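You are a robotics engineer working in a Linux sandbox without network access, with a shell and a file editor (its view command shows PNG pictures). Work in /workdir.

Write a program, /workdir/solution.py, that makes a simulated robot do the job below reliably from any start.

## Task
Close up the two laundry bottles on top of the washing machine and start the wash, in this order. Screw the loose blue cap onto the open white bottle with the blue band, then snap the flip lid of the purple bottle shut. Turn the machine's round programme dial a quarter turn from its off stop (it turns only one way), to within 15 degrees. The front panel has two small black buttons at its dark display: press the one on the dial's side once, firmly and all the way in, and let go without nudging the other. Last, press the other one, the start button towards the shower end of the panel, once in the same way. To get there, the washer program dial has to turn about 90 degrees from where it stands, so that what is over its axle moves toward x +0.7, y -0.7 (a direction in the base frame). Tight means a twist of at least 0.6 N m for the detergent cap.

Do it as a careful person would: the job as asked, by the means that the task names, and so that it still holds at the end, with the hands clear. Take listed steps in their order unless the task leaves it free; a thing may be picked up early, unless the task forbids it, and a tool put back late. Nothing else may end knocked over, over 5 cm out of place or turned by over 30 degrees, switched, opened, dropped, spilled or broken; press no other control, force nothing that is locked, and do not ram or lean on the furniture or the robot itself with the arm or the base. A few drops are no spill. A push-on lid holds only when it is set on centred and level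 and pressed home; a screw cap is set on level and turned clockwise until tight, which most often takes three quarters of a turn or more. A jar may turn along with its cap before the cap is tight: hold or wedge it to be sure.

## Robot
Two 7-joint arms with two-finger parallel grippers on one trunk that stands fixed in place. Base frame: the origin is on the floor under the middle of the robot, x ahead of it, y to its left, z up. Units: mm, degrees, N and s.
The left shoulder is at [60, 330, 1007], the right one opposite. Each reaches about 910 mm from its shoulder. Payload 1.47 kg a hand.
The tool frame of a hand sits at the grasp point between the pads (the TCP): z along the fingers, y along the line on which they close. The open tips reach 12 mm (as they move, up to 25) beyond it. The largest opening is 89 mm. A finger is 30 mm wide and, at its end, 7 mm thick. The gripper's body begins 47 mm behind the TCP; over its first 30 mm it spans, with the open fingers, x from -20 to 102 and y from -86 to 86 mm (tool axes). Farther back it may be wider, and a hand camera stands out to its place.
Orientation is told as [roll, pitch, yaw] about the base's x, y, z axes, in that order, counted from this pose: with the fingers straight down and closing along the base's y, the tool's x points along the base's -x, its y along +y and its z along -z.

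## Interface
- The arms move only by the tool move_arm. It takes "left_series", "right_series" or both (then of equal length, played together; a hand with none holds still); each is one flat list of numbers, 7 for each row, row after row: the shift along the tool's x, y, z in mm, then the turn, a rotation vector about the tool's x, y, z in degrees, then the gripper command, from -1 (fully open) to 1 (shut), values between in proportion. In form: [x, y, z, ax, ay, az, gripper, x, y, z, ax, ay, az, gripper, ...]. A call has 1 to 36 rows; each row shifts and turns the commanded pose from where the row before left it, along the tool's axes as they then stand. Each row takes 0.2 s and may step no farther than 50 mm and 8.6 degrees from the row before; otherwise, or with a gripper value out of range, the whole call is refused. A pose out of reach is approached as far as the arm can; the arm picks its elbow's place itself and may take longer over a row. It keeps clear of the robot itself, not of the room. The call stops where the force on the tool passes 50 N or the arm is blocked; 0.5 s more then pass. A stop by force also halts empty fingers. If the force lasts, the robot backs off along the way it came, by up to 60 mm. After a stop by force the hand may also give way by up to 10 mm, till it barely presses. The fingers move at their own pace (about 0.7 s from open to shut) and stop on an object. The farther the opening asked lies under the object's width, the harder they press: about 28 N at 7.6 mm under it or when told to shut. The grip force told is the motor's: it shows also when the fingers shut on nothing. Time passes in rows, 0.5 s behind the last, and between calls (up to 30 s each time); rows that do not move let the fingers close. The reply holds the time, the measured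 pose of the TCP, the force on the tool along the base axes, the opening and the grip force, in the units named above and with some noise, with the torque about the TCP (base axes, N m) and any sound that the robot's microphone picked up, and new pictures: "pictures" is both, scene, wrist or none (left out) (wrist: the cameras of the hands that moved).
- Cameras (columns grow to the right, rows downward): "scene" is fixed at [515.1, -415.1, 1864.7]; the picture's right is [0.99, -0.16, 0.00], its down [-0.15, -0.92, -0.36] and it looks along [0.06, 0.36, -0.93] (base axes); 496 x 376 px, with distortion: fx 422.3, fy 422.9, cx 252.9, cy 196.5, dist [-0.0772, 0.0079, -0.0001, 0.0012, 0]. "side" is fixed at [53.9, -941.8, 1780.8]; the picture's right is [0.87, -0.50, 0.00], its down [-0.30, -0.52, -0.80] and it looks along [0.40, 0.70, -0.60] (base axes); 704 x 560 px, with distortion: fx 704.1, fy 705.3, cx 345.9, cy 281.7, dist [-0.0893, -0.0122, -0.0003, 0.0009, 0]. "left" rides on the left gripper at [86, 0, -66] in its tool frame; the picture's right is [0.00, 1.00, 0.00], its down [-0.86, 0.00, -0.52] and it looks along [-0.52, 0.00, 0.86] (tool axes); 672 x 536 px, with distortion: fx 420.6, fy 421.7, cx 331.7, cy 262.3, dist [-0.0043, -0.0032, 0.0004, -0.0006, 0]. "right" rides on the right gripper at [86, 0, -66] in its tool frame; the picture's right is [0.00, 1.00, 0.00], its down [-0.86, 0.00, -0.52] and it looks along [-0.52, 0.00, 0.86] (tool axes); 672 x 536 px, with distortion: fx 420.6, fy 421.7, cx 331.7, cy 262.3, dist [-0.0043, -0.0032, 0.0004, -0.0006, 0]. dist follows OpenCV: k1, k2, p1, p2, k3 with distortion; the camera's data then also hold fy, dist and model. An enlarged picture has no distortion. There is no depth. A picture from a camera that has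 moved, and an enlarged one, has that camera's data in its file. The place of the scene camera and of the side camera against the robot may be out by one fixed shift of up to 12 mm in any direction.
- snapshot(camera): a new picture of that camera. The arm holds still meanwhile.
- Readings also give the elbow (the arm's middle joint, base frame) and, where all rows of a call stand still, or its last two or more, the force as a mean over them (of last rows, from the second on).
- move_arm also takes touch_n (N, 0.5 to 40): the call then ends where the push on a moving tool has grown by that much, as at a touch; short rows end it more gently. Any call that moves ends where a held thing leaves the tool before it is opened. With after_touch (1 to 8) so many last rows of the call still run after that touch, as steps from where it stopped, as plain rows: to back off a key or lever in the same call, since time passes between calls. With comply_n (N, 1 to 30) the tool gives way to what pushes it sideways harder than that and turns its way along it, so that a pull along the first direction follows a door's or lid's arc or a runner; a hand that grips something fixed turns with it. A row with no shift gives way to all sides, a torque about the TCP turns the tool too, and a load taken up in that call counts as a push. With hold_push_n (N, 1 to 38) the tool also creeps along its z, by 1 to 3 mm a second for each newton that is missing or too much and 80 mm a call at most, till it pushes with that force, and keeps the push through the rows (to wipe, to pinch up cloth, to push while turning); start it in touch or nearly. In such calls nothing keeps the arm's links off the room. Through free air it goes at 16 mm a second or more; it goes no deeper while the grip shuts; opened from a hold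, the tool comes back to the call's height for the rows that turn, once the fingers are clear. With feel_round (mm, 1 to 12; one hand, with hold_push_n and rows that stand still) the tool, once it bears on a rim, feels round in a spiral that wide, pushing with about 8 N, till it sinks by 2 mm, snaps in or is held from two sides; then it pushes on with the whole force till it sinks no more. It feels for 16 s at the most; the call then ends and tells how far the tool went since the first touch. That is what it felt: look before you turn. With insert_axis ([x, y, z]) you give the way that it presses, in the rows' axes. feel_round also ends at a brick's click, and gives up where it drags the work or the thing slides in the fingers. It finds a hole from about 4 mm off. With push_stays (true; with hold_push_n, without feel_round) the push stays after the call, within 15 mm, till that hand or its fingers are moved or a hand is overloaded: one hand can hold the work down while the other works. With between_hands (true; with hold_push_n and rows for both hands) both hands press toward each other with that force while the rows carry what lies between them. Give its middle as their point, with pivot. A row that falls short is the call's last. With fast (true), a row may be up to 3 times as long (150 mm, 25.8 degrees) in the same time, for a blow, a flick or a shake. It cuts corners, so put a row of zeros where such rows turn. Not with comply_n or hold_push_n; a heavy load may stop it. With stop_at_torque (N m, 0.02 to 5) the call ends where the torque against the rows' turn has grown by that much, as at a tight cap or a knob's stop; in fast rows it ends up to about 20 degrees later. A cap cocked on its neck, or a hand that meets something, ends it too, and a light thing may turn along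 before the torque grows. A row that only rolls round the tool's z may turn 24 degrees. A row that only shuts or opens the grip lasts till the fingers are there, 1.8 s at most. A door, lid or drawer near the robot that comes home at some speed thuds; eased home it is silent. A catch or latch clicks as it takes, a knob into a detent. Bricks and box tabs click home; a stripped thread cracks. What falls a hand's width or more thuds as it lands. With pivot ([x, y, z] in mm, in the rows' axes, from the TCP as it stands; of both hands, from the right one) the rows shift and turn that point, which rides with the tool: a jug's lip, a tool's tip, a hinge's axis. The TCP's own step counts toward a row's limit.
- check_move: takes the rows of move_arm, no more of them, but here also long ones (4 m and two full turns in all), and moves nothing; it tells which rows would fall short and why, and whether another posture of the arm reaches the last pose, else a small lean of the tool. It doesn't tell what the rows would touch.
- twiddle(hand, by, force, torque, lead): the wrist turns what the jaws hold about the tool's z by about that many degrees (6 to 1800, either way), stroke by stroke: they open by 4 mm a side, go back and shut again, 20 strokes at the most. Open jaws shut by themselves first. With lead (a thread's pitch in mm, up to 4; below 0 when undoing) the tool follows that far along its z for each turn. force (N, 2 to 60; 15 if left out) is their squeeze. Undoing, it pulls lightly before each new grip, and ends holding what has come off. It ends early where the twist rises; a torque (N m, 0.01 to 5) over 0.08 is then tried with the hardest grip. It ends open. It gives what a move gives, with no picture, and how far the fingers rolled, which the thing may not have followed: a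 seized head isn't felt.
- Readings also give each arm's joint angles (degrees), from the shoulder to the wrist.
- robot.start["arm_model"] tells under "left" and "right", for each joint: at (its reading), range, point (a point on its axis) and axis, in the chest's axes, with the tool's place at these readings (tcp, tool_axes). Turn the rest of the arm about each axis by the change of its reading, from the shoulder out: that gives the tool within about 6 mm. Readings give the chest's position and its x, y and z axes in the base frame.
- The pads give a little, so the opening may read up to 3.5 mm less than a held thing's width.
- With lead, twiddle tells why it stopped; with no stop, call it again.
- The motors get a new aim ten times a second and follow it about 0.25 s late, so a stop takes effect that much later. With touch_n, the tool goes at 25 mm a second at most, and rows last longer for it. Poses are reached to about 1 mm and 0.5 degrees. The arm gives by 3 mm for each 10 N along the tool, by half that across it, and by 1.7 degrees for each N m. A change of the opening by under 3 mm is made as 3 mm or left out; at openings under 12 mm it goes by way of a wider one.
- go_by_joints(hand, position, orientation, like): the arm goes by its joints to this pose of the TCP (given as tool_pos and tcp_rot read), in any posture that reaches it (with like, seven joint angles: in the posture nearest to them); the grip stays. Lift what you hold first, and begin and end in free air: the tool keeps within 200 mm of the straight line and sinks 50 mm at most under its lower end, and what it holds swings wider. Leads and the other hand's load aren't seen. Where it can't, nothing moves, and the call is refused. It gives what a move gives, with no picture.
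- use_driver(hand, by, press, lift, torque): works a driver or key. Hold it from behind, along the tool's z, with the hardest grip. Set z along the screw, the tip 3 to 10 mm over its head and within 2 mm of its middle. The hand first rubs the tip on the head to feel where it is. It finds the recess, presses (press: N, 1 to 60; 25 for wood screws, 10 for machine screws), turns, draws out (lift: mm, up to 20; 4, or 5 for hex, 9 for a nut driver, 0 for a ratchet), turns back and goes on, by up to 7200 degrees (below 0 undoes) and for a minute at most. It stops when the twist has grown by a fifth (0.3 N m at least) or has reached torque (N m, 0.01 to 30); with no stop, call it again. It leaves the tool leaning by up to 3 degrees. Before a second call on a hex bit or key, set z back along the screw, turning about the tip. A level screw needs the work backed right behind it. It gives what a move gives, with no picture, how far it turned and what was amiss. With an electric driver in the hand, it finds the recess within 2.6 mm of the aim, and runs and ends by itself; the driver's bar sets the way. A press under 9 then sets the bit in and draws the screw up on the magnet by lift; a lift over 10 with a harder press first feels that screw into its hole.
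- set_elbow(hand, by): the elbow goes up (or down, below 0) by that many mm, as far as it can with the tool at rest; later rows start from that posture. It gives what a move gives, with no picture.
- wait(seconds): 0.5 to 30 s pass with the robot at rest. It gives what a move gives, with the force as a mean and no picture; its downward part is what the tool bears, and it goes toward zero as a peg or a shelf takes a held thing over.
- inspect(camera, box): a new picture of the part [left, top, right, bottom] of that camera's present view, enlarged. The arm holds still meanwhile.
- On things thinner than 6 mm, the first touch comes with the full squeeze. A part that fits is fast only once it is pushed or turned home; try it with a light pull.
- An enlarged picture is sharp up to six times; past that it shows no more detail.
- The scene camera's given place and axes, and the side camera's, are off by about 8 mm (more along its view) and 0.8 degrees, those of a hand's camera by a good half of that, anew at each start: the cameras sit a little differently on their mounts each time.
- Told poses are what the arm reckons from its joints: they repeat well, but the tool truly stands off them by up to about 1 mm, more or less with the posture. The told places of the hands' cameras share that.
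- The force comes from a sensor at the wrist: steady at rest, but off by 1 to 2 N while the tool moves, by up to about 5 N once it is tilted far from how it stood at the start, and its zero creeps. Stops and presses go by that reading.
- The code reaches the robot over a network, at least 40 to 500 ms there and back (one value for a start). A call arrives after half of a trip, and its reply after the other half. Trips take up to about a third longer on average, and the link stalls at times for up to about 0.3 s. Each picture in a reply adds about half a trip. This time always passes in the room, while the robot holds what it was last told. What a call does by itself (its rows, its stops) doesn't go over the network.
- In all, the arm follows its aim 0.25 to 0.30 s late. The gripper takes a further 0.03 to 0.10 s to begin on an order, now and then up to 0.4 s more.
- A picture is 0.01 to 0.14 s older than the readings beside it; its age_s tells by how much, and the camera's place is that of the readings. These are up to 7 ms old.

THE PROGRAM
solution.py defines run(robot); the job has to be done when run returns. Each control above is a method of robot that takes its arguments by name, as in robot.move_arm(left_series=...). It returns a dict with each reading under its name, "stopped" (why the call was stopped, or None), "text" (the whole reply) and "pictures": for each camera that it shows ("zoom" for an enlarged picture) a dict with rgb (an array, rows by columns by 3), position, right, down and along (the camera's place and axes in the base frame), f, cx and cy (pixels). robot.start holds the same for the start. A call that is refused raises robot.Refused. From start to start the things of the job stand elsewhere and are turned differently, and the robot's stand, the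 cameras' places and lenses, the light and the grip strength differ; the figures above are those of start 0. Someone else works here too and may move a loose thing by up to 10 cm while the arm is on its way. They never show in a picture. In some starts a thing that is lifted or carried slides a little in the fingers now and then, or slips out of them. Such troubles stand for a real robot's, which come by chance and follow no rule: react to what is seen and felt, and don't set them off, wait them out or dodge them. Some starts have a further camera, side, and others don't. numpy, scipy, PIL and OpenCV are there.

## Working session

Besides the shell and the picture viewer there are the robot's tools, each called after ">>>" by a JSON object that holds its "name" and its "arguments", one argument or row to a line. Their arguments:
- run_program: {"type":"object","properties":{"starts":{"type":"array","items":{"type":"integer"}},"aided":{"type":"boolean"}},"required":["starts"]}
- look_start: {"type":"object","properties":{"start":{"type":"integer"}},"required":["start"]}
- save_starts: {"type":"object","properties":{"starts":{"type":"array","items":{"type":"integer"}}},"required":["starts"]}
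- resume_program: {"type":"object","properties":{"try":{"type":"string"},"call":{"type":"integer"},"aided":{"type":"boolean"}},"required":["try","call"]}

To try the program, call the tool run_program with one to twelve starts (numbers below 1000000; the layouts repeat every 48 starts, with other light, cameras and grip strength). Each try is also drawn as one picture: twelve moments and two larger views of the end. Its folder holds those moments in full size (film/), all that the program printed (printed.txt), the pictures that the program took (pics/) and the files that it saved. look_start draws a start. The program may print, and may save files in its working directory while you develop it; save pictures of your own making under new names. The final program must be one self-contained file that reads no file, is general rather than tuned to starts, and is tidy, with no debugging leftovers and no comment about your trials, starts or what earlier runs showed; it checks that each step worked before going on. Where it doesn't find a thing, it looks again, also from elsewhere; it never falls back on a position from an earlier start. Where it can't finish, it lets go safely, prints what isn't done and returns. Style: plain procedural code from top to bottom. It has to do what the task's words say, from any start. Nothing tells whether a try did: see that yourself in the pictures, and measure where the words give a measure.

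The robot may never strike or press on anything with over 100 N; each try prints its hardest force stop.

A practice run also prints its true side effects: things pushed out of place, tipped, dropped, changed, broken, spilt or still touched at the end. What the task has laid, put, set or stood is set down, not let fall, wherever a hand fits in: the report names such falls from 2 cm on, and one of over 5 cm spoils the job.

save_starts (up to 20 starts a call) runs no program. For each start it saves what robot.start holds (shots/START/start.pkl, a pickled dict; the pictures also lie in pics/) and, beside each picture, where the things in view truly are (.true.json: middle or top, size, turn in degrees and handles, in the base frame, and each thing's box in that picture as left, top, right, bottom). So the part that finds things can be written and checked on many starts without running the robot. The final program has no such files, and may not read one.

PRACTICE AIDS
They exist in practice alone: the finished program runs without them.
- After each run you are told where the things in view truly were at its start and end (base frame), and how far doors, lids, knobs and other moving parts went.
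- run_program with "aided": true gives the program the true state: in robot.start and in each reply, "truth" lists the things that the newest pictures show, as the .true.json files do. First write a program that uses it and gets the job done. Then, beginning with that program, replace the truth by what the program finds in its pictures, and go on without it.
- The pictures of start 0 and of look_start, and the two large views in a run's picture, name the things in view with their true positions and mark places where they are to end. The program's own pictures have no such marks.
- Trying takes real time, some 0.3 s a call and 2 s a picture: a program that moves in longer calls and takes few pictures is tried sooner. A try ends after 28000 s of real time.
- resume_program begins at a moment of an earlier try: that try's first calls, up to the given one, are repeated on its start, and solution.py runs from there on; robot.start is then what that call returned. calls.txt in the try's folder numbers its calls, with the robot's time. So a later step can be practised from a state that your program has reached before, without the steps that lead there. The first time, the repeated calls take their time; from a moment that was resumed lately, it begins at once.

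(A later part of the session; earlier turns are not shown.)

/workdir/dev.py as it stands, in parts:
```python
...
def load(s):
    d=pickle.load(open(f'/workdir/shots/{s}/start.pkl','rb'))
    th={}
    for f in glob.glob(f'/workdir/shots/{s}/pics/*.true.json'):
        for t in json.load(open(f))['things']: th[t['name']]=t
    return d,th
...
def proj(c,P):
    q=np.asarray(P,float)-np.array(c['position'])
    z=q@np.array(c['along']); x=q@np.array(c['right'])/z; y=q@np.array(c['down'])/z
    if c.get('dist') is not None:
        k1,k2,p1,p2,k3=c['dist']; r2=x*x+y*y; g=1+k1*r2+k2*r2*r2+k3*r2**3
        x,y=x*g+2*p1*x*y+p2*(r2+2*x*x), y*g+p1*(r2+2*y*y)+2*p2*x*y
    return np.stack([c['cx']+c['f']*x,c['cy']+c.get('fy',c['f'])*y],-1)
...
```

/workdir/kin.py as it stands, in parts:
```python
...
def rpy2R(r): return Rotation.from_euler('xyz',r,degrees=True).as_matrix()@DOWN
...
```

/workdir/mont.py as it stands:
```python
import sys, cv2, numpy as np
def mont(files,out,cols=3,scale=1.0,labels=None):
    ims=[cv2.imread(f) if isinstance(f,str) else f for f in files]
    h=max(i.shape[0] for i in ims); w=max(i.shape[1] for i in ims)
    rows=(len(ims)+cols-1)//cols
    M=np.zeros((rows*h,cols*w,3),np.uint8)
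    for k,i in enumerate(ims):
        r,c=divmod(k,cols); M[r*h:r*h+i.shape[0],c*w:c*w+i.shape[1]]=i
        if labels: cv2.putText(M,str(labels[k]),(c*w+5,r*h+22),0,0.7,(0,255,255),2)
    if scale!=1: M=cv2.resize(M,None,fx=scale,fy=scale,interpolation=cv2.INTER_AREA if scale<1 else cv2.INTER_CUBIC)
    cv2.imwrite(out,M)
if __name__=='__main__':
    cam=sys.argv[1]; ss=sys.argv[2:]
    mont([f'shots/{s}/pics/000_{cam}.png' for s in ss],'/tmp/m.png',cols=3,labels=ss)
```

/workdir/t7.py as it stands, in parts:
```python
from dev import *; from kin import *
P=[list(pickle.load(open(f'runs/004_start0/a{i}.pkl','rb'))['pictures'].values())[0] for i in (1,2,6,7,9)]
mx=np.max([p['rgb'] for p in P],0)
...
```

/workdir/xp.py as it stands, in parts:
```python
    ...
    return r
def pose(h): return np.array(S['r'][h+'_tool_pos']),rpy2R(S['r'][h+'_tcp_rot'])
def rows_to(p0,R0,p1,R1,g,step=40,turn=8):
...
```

View /tmp/m.png

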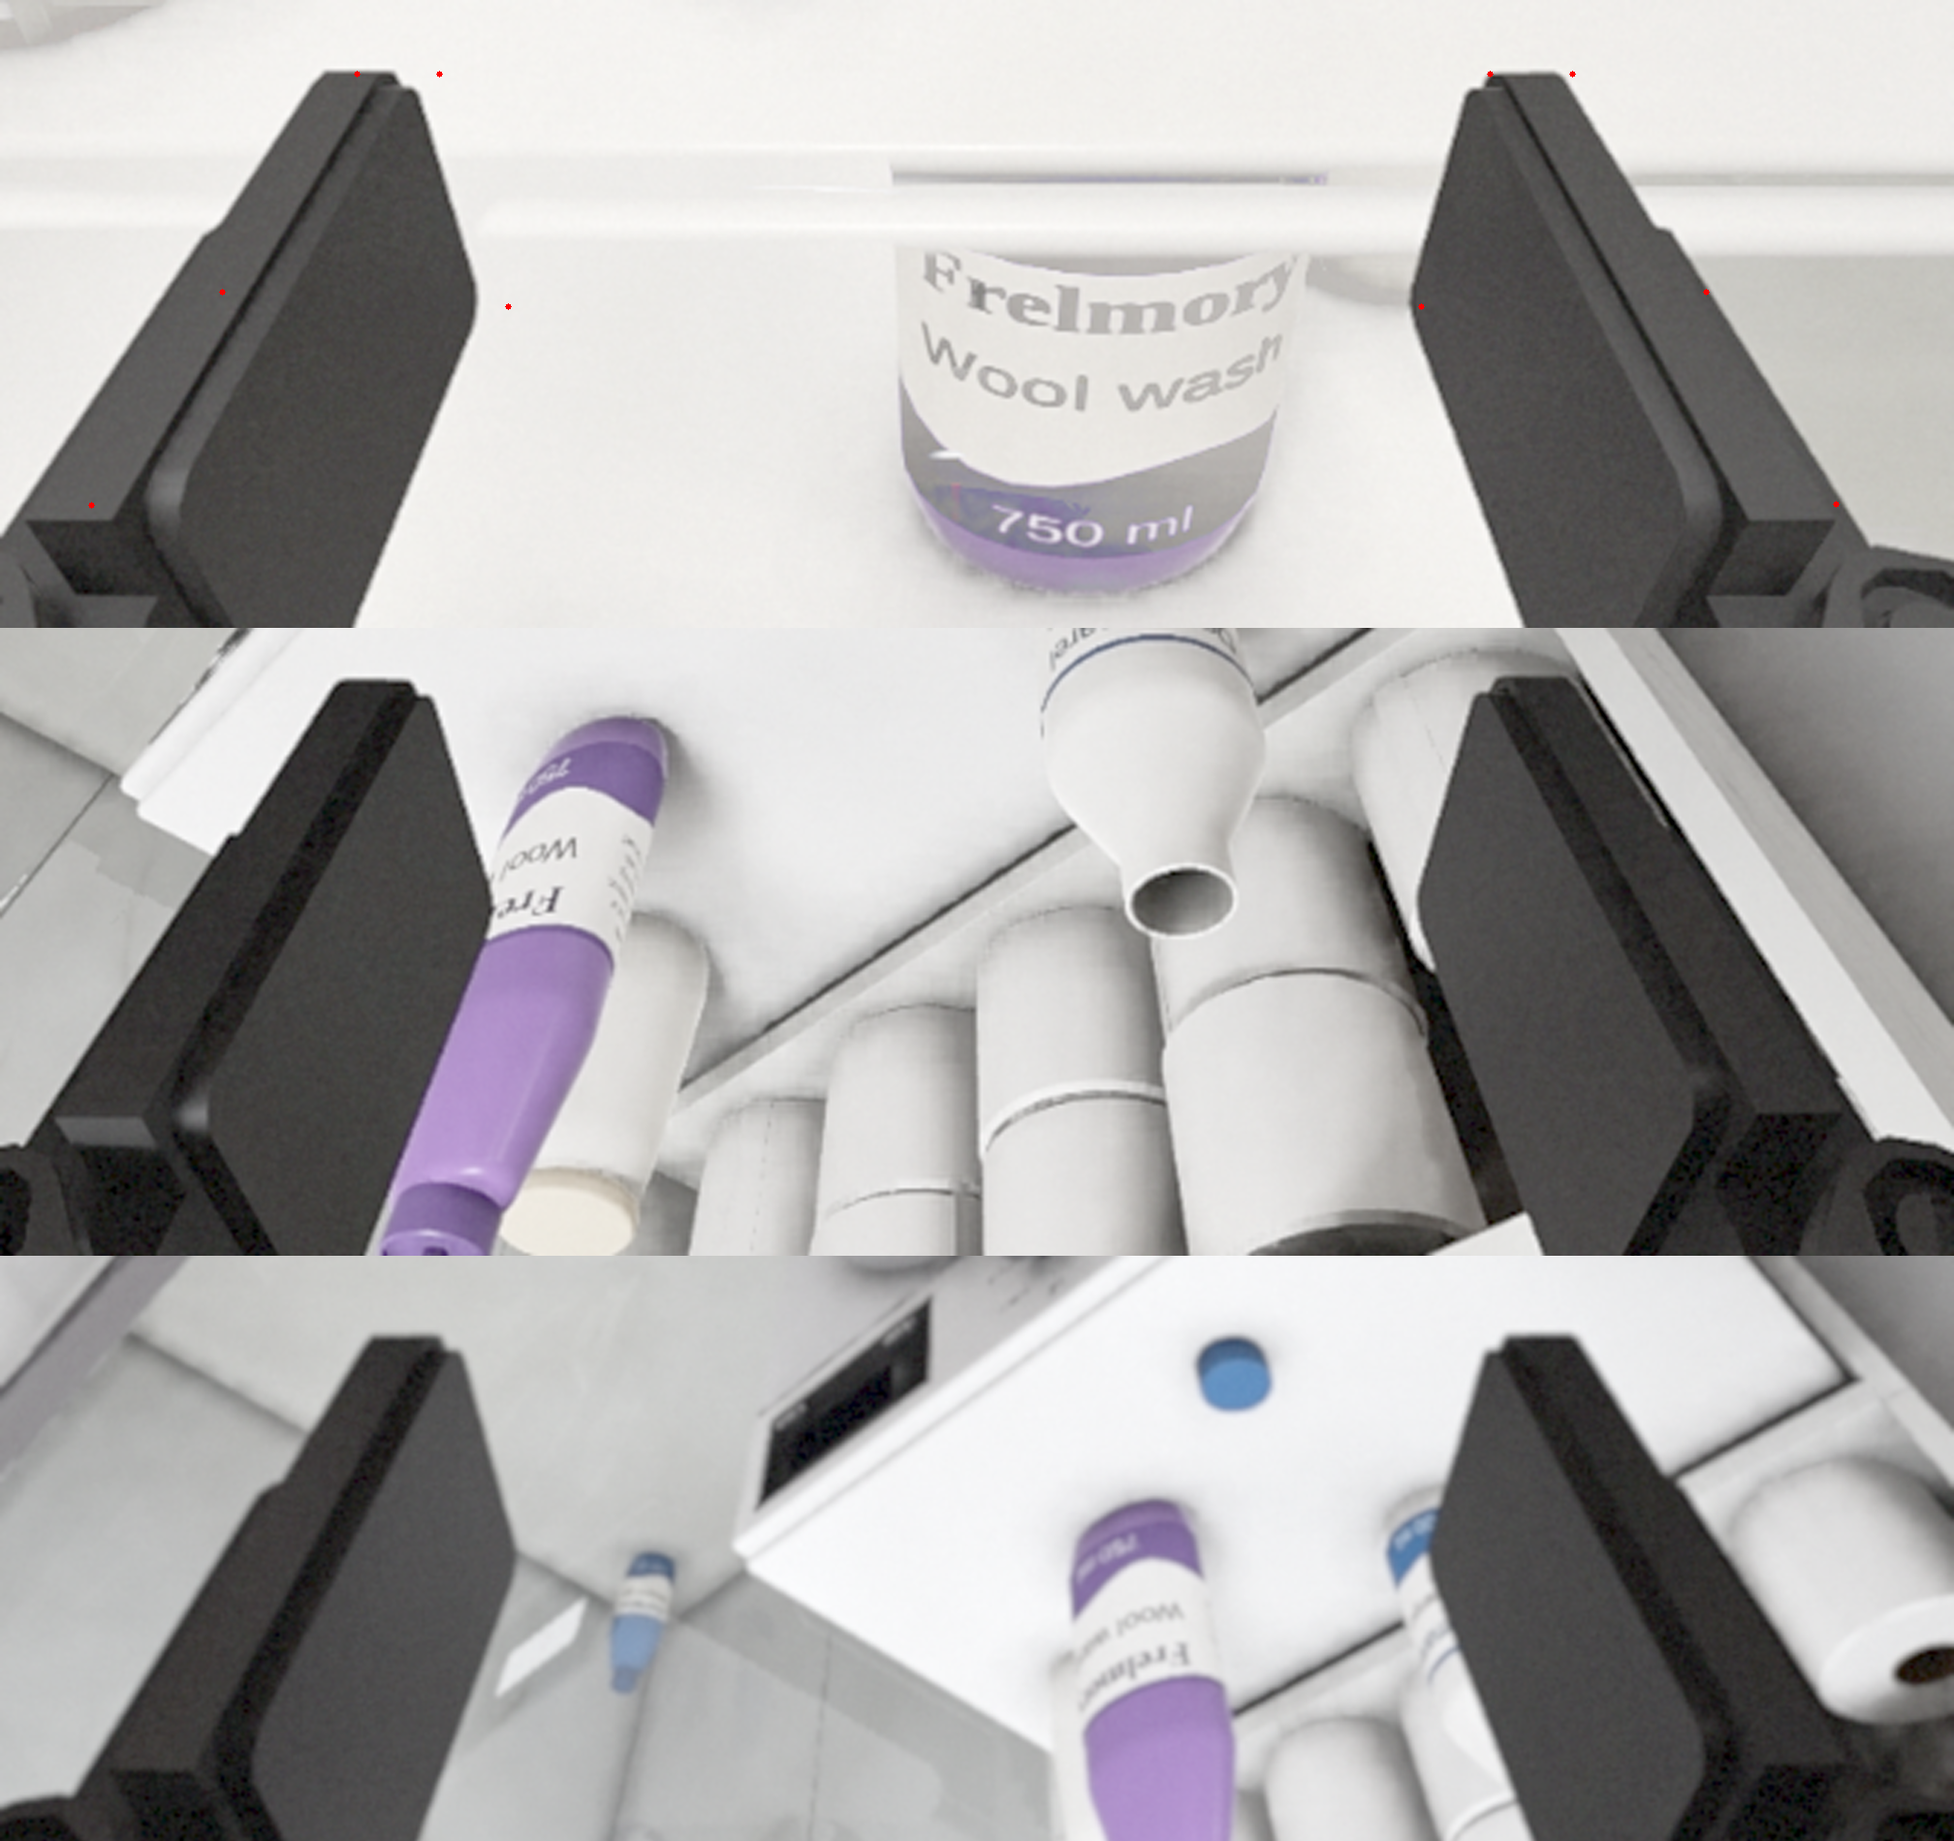

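```bash
cd /workdir; cat > fcal.py <<'E'
from dev import *; from kin import *
from scipy.optimize import least_squares
from scipy.ndimage import map_coordinates
np.set_printoptions(precision=2,suppress=True,linewidth=170)
def toolcam(d,h):
    c=d['pictures'][h]; R=rpy2R(d[h+'_tcp_rot']); p=np.array(d[h+'_tool_pos'])
    return R.T@(c['position']-p),R.T@np.stack([c['right'],c['down'],c['along']],1)
TC=[toolcam(load(s)[0],h) for s in range(48) for h in('left','right')]
print(np.mean([t[0] for t in TC],0),np.std([t[0] for t in TC],0),np.round(np.mean([t[1] for t in TC],0),5).tolist())
P0=np.mean([t[0] for t in TC],0); U,_,V=np.linalg.svd(np.mean([t[1] for t in TC],0)); R0=U@V
def edges(m):
    y1,y2,xo,zt,yp,zp,xp=m
    E=[((xo,y1,10.5),(xo,y1,-1)),((xo,y2,-7),(xo,y2,-22)),((xo,y1-1.2,zt),(xo,y1-4.5,zt)),((11,yp,zp),(-10,yp,zp)),((xp,yp,6),(xp,yp,-22))]
    A=[];B=[]
    for s in(1,-1):
        for (a,b),n in zip(E,(8,10,4,12,14)):
            a=np.array(a)*[1,s,1];b=np.array(b)*[1,s,1]
            A+=list(np.linspace(a,b,n)); B+=[(b-a)*s]*n
    return np.array(A),np.array(B)
def cam(c,x):
    R=Rotation.from_rotvec(np.radians(x[3:6])).as_matrix()@R0
    return dict(c,position=P0+x[:3],right=R[:,0],down=R[:,1],along=R[:,2])
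def normals(c,A,B):
    uv=proj(c,A); t=proj(c,A+0.01*B)-uv; n=np.c_[t[:,1],-t[:,0]]; n/=np.linalg.norm(n,axis=1)[:,None]
    mid=proj(c,np.c_[0*A[:,0]+5,np.sign(A[:,1])*47,0*A[:,0]-5]); n*=np.sign(((uv-mid)*n).sum(1))[:,None]
    return uv,n
def fit(c,m):
    g=cv2.GaussianBlur(np.minimum(c['rgb'].mean(2),255).astype(np.float32),(0,0),0.7); A,B=edges(m); x=np.zeros(7)
    for reach in(24,12,6,3,3):
        uv,n=normals(cam(c,x),A,B); t=np.arange(-reach,reach+.01,.25)
        S=uv[:,None]+t[None,:,None]*n[:,None]; pr=map_coordinates(g,[S[...,1],S[...,0]],order=1,mode='nearest')
        gr=np.gradient(pr,axis=1)*(np.minimum.accumulate(pr,1)<60)*(np.maximum.accumulate(pr,1)<=pr+1)
        if reach>4: gr=gr/(pr+20)
        k=gr.argmax(1); w=np.clip(gr-0.5*gr.max(1,keepdims=True),0,None)*(np.abs(np.arange(len(t))-k[:,None])<=8)
        off=(w*t).sum(1)/(w.sum(1)+1e-9); ok=(pr[:,-1]-pr[:,0]>60)&(pr[:,0]<60); E=uv+off[:,None]*n
        f=lambda x:np.r_[(((proj(cam(c,x),A)-E)*n).sum(1)+x[6])[ok]/0.3,x/[3,3,3,.3,.3,.3,.3]*2]
        x=least_squares(f,x,loss='soft_l1').x
    r=f(x)[:-7]*.3
    return x,E[ok],n[ok],ok,np.median(np.abs(r))
C=[load(s)[0]['pictures'][h] for s in range(48) for h in('left','right')]
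m=np.array([52.3,53.3,15,12,44.5,11,-15.])
for it in range(4):
    F=[fit(c,m) for c in C]; good=[i for i,f in enumerate(F) if f[3].mean()>0.7 and f[4]<0.5]
    X=np.array([F[i][0] for i in good])
    def res(mm):
        A,B=edges(mm); out=[]
        for i,x0 in zip(good,X):
            _,E,n,ok,_=F[i]; g=lambda x:((proj(cam(C[i],x),A[ok])-E)*n).sum(1)+x[6]
            r=g(x0); J=np.stack([(g(x0+e*1e-3)-r)/1e-3 for e in np.eye(7)],1); w=1/np.sqrt(1+(F[i][4]*0+np.abs(g(x0)-g(x0)))**2)
            Wp=np.diag(1/np.array([3,3,3,.3,.3,.3,.3])); keep=KEEP[i]
            Aa=np.vstack([J[keep]/0.6,Wp]); b=np.r_[r[keep]/0.6,Wp@x0]; dx=np.linalg.lstsq(Aa,-b,rcond=None)[0]; out.append(Aa@dx+b)
        return np.concatenate(out)
    A,B=edges(m); KEEP={i:np.abs(((proj(cam(C[i],F[i][0]),A[F[i][3]])-F[i][1])*F[i][2]).sum(1)+F[i][0][6])<max(0.6,3*F[i][4]) for i in good}
    print(len(good),'mean',X.mean(0),'sd',X.std(0),'res',np.median([F[i][4] for i in good]))
    m=least_squares(res,m,diff_step=1e-3).x; print('m',m)
print(X[:12]); print(np.linalg.norm(X[:,:3],axis=1)); print(np.linalg.norm(X[:,3:6],axis=1))
pickle.dump((m,{i:F[i] for i in good}),open('fcal.pkl','wb'))
E
time python3 fcal.py
```

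```text
[ 86.64  -0.02 -66.51] [0.29 0.37 0.42] [[0.00021, -0.85584, -0.51724], [1.0, 0.00026, -1e-05], [0.00014, -0.51723, 0.85584]]
67 mean [ 0.52  0.25 -1.72 -0.03  0.22 -0.02 -0.66] sd [2.65 1.27 4.31 0.43 0.66 0.5  0.23] res 0.1563665439474533
m [ 36.99  37.78  35.81 -10.43  30.04 -13.71  18.47]
0 mean nan sd nan res nan/workdir/fcal.py:54: RuntimeWarning: Mean of empty slice.
  print(len(good),'mean',X.mean(0),'sd',X.std(0),'res',np.median([F[i][4] for i in good]))
numpy/_core/_methods.py:144: RuntimeWarning: invalid value encountered in scalar divide
  ret = ret.dtype.type(ret / rcount)
numpy/_core/_methods.py:222: RuntimeWarning: Degrees of freedom <= 0 for slice
  ret = _var(a, axis=axis, dtype=dtype, out=out, ddof=ddof,
numpy/_core/_methods.py:180: RuntimeWarning: invalid value encountered in divide
  arrmean = um.true_divide(arrmean, div, out=arrmean,
numpy/_core/_methods.py:214: RuntimeWarning: invalid value encountered in scalar divide
  ret = ret.dtype.type(ret / rcount)
numpy/_core/fromnumeric.py:3860: RuntimeWarning: Mean of empty slice.
  return _methods._mean(a, axis=axis, dtype=dtype,
Traceback (most recent call last):
  File "/workdir/fcal.py", line 55, in <module>
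    m=least_squares(res,m,diff_step=1e-3).x; print('m',m)
      ~~~~~~~~~~~~~^^^^^^^^^^^^^^^^^^^^^^
  File "/workdir/fcal.py", line 52, in res
    return np.concatenate(out)
           ~~~~~~~~~~~~~~^^^^^
ValueError: need at least one array to concatenate

real	0m19.012s
user	0m19.323s
sys	0m0.801s
```

```bash
cd /workdir; sed -i "s/m=least_squares(res,m,diff_step=1e-3).x; print('m',m)/m=least_squares(lambda mm:np.r_[res(mm),1e3*(mm[4]-44.5)],m,diff_step=1e-3).x; print('m',m)/" fcal.py; time python3 fcal.py
```

```text
[ 86.64  -0.02 -66.51] [0.29 0.37 0.42] [[0.00021, -0.85584, -0.51724], [1.0, 0.00026, -1e-05], [0.00014, -0.51723, 0.85584]]
67 mean [ 0.52  0.25 -1.72 -0.03  0.22 -0.02 -0.66] sd [2.65 1.27 4.31 0.43 0.66 0.5  0.23] res 0.1563665439474533
m [ 53.9   55.    11.97  15.63  44.5   12.26 -15.14]
77 mean [ 0.09  0.16 -0.6  -0.05  0.39 -0.06  0.01] sd [2.66 1.39 4.36 0.38 0.66 0.47 0.19] res 0.20429701430122366
m [ 54.82  56.    10.25  16.94  44.5   12.56 -15.49]
75 mean [-0.15  0.06  0.02 -0.05  0.24 -0.07  0.04] sd [2.81 1.61 4.21 0.34 0.6  0.42 0.19] res 0.17159690522179868
m [ 55.39  56.58   9.52  17.3   44.5   12.29 -15.41]
77 mean [ 0.01  0.12  0.05 -0.04  0.09 -0.08  0.03] sd [2.93 1.74 4.14 0.31 0.59 0.39 0.18] res 0.15029412419461288
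m [ 55.59  56.78   9.38  17.3   44.5   12.09 -15.3 ]
[[ 1.23  0.93  2.36  0.58  0.31 -0.83  0.06]
 [-2.4   1.35  1.4  -0.16 -0.04 -0.28  0.06]
 [-2.85  0.12  0.58 -0.47 -0.65 -0.09  0.08]
 [ 2.92 -1.99 -7.87  0.16 -0.01 -0.    0.1 ]
 [-1.29 -0.55 -6.32 -0.8   1.25  1.06 -0.96]
 [-0.   -1.88  1.02  0.33  0.64  0.11  0.06]
 [-0.1   1.23  2.41  0.16 -0.21 -0.15  0.02]
 [-1.73  0.06  7.38  0.16 -0.04 -0.32  0.13]
 [ 0.96 -0.19  3.51  0.02  0.45 -0.04 -0.08]
 [ 2.55  1.31 -5.54 -0.3   0.17 -0.51 -0.19]
 [-4.58 -1.04  5.27 -0.22 -0.75 -0.03  0.1 ]
 [-6.5   1.76  4.6   0.1  -1.04 -0.32  0.  ]]
[ 2.82  3.09  2.92  8.63  6.47  2.14  2.71  7.58  3.64  6.24  7.06  8.15  0.68  7.31  2.8   2.57  6.46  1.94  3.78  3.39  3.78  4.52  4.85  1.64  2.63  4.93  2.46  9.19
  5.79  4.68  2.46  6.55  6.08  1.64  9.49  1.1   3.15  6.68  4.78  3.35  2.46  9.57  7.    6.01  4.54  3.39  8.89  4.73  6.45  2.74  2.19  7.99  4.94  2.03  1.82  6.89
  2.79  3.85 10.22  1.53  8.31  5.77  2.78  2.88  3.76  9.99  6.76  5.23  7.76  2.29  7.66  1.41  0.68  2.87  6.45  2.67  7.59]
[1.06 0.32 0.81 0.16 1.83 0.73 0.3  0.36 0.46 0.61 0.78 1.09 0.59 1.39 1.01 0.93 0.37 0.87 0.64 0.37 0.45 0.5  1.11 0.42 0.53 0.73 0.2  0.57 1.34 0.83 0.35 0.45 0.5
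 0.5  0.67 0.41 0.36 1.02 0.34 0.75 0.71 0.86 0.69 0.35 0.71 0.87 0.5  1.54 0.26 0.86 0.41 1.01 0.31 0.41 0.29 0.89 0.53 0.52 0.97 0.7  0.73 1.26 0.47 0.97 1.02 1.77
 0.4  1.35 0.67 0.39 0.9  0.52 0.42 1.1  0.25 0.52 0.99]
real	0m32.311s
user	0m33.244s
sys	0m1.043s
```

```bash
cd /workdir; sed -i "s/1e3\*(mm\[4\]-44.5)\]/1e3*(mm[4]-44.5),1e3*(mm[2]-15)]/; s/^print(X\[:12\]).*//" fcal.py; time python3 fcal.py
cat > t8.py <<'E'
exec(open('fcal.py').read().split('C=[load')[0])
m,_=pickle.load(open('fcal.pkl','rb'))
P=[pickle.load(open(f'runs/004_start0/a{i}.pkl','rb'))['pictures']['right'] for i in (1,2,6,7,9)]
for p in P+[dict(P[0],rgb=np.max([p['rgb'] for p in P],0))]:
    x,E,n,ok,r=fit(p,m); print(x,ok.mean(),r)
A,B=edges(m); print(((proj(cam(p,x),A[ok])-E)*n).sum(1)+x[6])
E
python3 t8.py
```

```text
[ 86.64  -0.02 -66.51] [0.29 0.37 0.42] [[0.00021, -0.85584, -0.51724], [1.0, 0.00026, -1e-05], [0.00014, -0.51723, 0.85584]]
67 mean [ 0.52  0.25 -1.72 -0.03  0.22 -0.02 -0.66] sd [2.65 1.27 4.31 0.43 0.66 0.5  0.23] res 0.1563665439474533
m [ 52.94  54.02  15.    14.31  44.5   12.28 -13.42]
77 mean [ 1.84  0.21 -0.35 -0.03  0.29 -0.06  0.05] sd [2.75 1.38 4.34 0.4  0.67 0.51 0.18] res 0.209938358401843
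m [ 53.3   54.41  15.    14.59  44.5   12.55 -12.88]
79 mean [ 2.37  0.11  0.06 -0.05  0.23 -0.1   0.04] sd [2.73 1.66 4.49 0.44 0.72 0.48 0.16] res 0.19005583294379674
m [ 53.31  54.43  15.    14.1   44.5   12.28 -12.85]
81 mean [ 2.49  0.04  0.03 -0.06  0.12 -0.11  0.03] sd [2.71 1.78 4.5  0.42 0.71 0.46 0.17] res 0.14630925435626427
m [ 52.98  54.1   15.    13.28  44.5   12.01 -13.3 ]
[ 86.64  -0.02 -66.51] [0.29 0.37 0.42] [[0.00021, -0.85584, -0.51724], [1.0, 0.00026, -1e-05], [0.00014, -0.51723, 0.85584]]
[-0.29  1.56  0.72 -0.09  0.08 -0.16 -0.  ] 0.6458333333333334 0.1168991766169943
[-0.31  1.15  0.86 -0.19  0.   -0.34 -0.1 ] 0.6145833333333334 0.17269599221300833
[-0.44  1.85  0.85 -0.03  0.09 -0.09  0.02] 0.5833333333333334 0.0803992446647171
[ 0.02  1.72  1.39 -0.04 -0.28 -0.15 -0.02] 0.7916666666666666 0.17992789083753805
[-0.06  1.03  1.37 -0.27 -0.26 -0.35 -0.08] 0.9583333333333334 0.13295763444803657
[-0.14  1.04  1.16 -0.27 -0.14 -0.35 -0.14] 0.9583333333333334 0.10566155199363025
[ 0.18  0.24  0.14  0.08  0.08 -0.03 -0.05 -0.03  0.32  0.22  0.21  0.11  0.04  0.02 -0.01 -0.24 -0.38 -0.34 -0.33 -0.33  0.05 -0.   -0.3  -0.03 -0.17 -0.02  0.09  0.11
  0.07  0.29  0.2   0.22  0.48  0.68  0.12 -0.13  0.03  0.05 -0.06  0.02  0.04 -0.05 -0.05  0.1  -0.05 -1.   -0.36 -0.45 -0.53 -0.55 -0.64 -0.64 -0.76 -0.74  0.61  0.57
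  0.53  0.46  0.41  0.3   0.23  0.1   0.09 -0.09 -0.01 -0.03 -0.04 -0.01 -0.1  -0.24  0.05 -0.11 -0.04  0.07 -0.08  0.04  0.    0.09  0.04  0.06 -0.22 -0.04 -0.11 -0.02
 -0.   -0.07  0.11  0.08  0.27  0.34  0.39 -1.07]
real	0m31.104s
user	0m31.654s
sys	0m0.918s
```

```bash
cd /workdir; cat > fcal2.py <<'E'
src=open('fcal.py').read().split('C=[load')[0]; exec(src)
E0=np.array([((14,53,11),(14,53,0)),((14,54,-6),(14,54,-21)),((14,51.5,13),(14,48.5,13)),((11,44.5,12),(-10,44.5,12)),((-15,44.5,6),(-15,44.5,-20))],float)
NS=(8,10,4,12,14)
def edges(E):
    A=[];B=[]
    for s in(1,-1):
        for (a,b),n in zip(E,NS):
            a=a*[1,s,1];b=b*[1,s,1]
            A+=list(np.linspace(a,b,n)); B+=[(b-a)*s]*n
    return np.array(A),np.array(B)
if __name__=='__main__':
  C=[load(s)[0]['pictures'][h] for s in range(48) for h in('left','right')]
  E=E0.copy()
  for it in range(6):
    F=[fit(c,E) for c in C]; good=[i for i,f in enumerate(F) if f[3].mean()>0.7 and f[4]<0.4]
    X=np.array([F[i][0] for i in good]); mu=X.mean(0)
    print(len(good),'mean',mu,'sd',X.std(0),'res',np.median([F[i][4] for i in good]))
    A,B=edges(E); Rz=np.full((len(good),len(A)),np.nan)
    for k,i in enumerate(good):
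        x,Ed,n,ok,_=F[i]; x=x-mu
        Rz[k,ok]=((Ed-proj(cam(C[i],x),A[ok]))*n).sum(1)-x[6]
    r=np.nanmedian(Rz,0); r=(r[:48]+r[48:])/2
    c=cam(C[0],np.zeros(7)); uv,n=normals(c,A,B); k=0
    for j,N in enumerate(NS):
        pf=np.polyfit(np.linspace(0,1,N),r[k:k+N],1)
        for e,idx in((0,k),(1,k+N-1)):
            z=(A[idx]-c['position'])@c['along']; E[j,e]+=np.polyval(pf,e)*z/c['f']*(n[idx,0]*c['right']+n[idx,1]*c['down'])
        k+=N
  print(np.round(E,2).tolist()); print(r); np.save('fedges.npy',E)
E
time python3 fcal2.py
```

```text
[ 86.64  -0.02 -66.51] [0.29 0.37 0.42] [[0.00021, -0.85584, -0.51724], [1.0, 0.00026, -1e-05], [0.00014, -0.51723, 0.85584]]
82 mean [ 0.53  0.   -0.62 -0.07  0.3  -0.09 -0.59] sd [2.64 1.71 4.68 0.45 0.76 0.47 0.22] res 0.15950865946491244
80 mean [-0.01  0.06  0.07 -0.05  0.01 -0.08 -0.01] sd [2.68 1.53 4.43 0.46 0.73 0.48 0.17] res 0.1477106574945749
80 mean [ 0.    0.07  0.   -0.04 -0.   -0.08  0.  ] sd [2.68 1.54 4.42 0.45 0.72 0.47 0.17] res 0.13834397296380702
80 mean [ 0.    0.08  0.   -0.04 -0.   -0.08  0.  ] sd [2.69 1.54 4.42 0.45 0.72 0.47 0.17] res 0.1396724730448758
80 mean [ 0.    0.08  0.   -0.04 -0.   -0.08  0.  ] sd [2.69 1.54 4.42 0.45 0.72 0.47 0.17] res 0.13941485784424829
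80 mean [ 0.04  0.09 -0.09 -0.05 -0.   -0.07  0.01] sd [2.72 1.53 4.39 0.43 0.71 0.49 0.18] res 0.13901827878667555
[[[13.66, 52.35, 10.79], [13.68, 52.4, -0.19]], [[13.69, 53.42, -6.19], [13.73, 53.5, -21.16]], [[13.36, 51.5, 12.61], [13.36, 48.5, 12.61]], [[10.99, 44.53, 12.0], [-10.01, 44.56, 11.99]], [[-15.05, 44.34, 5.97], [-15.07, 44.28, -20.04]]]
[-0.1  -0.06 -0.07 -0.09 -0.11 -0.08 -0.1  -0.08 -0.08 -0.12 -0.11 -0.14 -0.1  -0.12 -0.11 -0.13 -0.11 -0.11  0.15  0.14  0.15  0.15  0.2   0.2   0.19  0.21  0.2   0.2
  0.18  0.2   0.18  0.2   0.18  0.18  0.13  0.1   0.08  0.09  0.07  0.06  0.04  0.02 -0.   -0.03 -0.02 -0.01  0.11  0.33]
real	0m30.728s
user	0m29.431s
sys	0m1.216s
```

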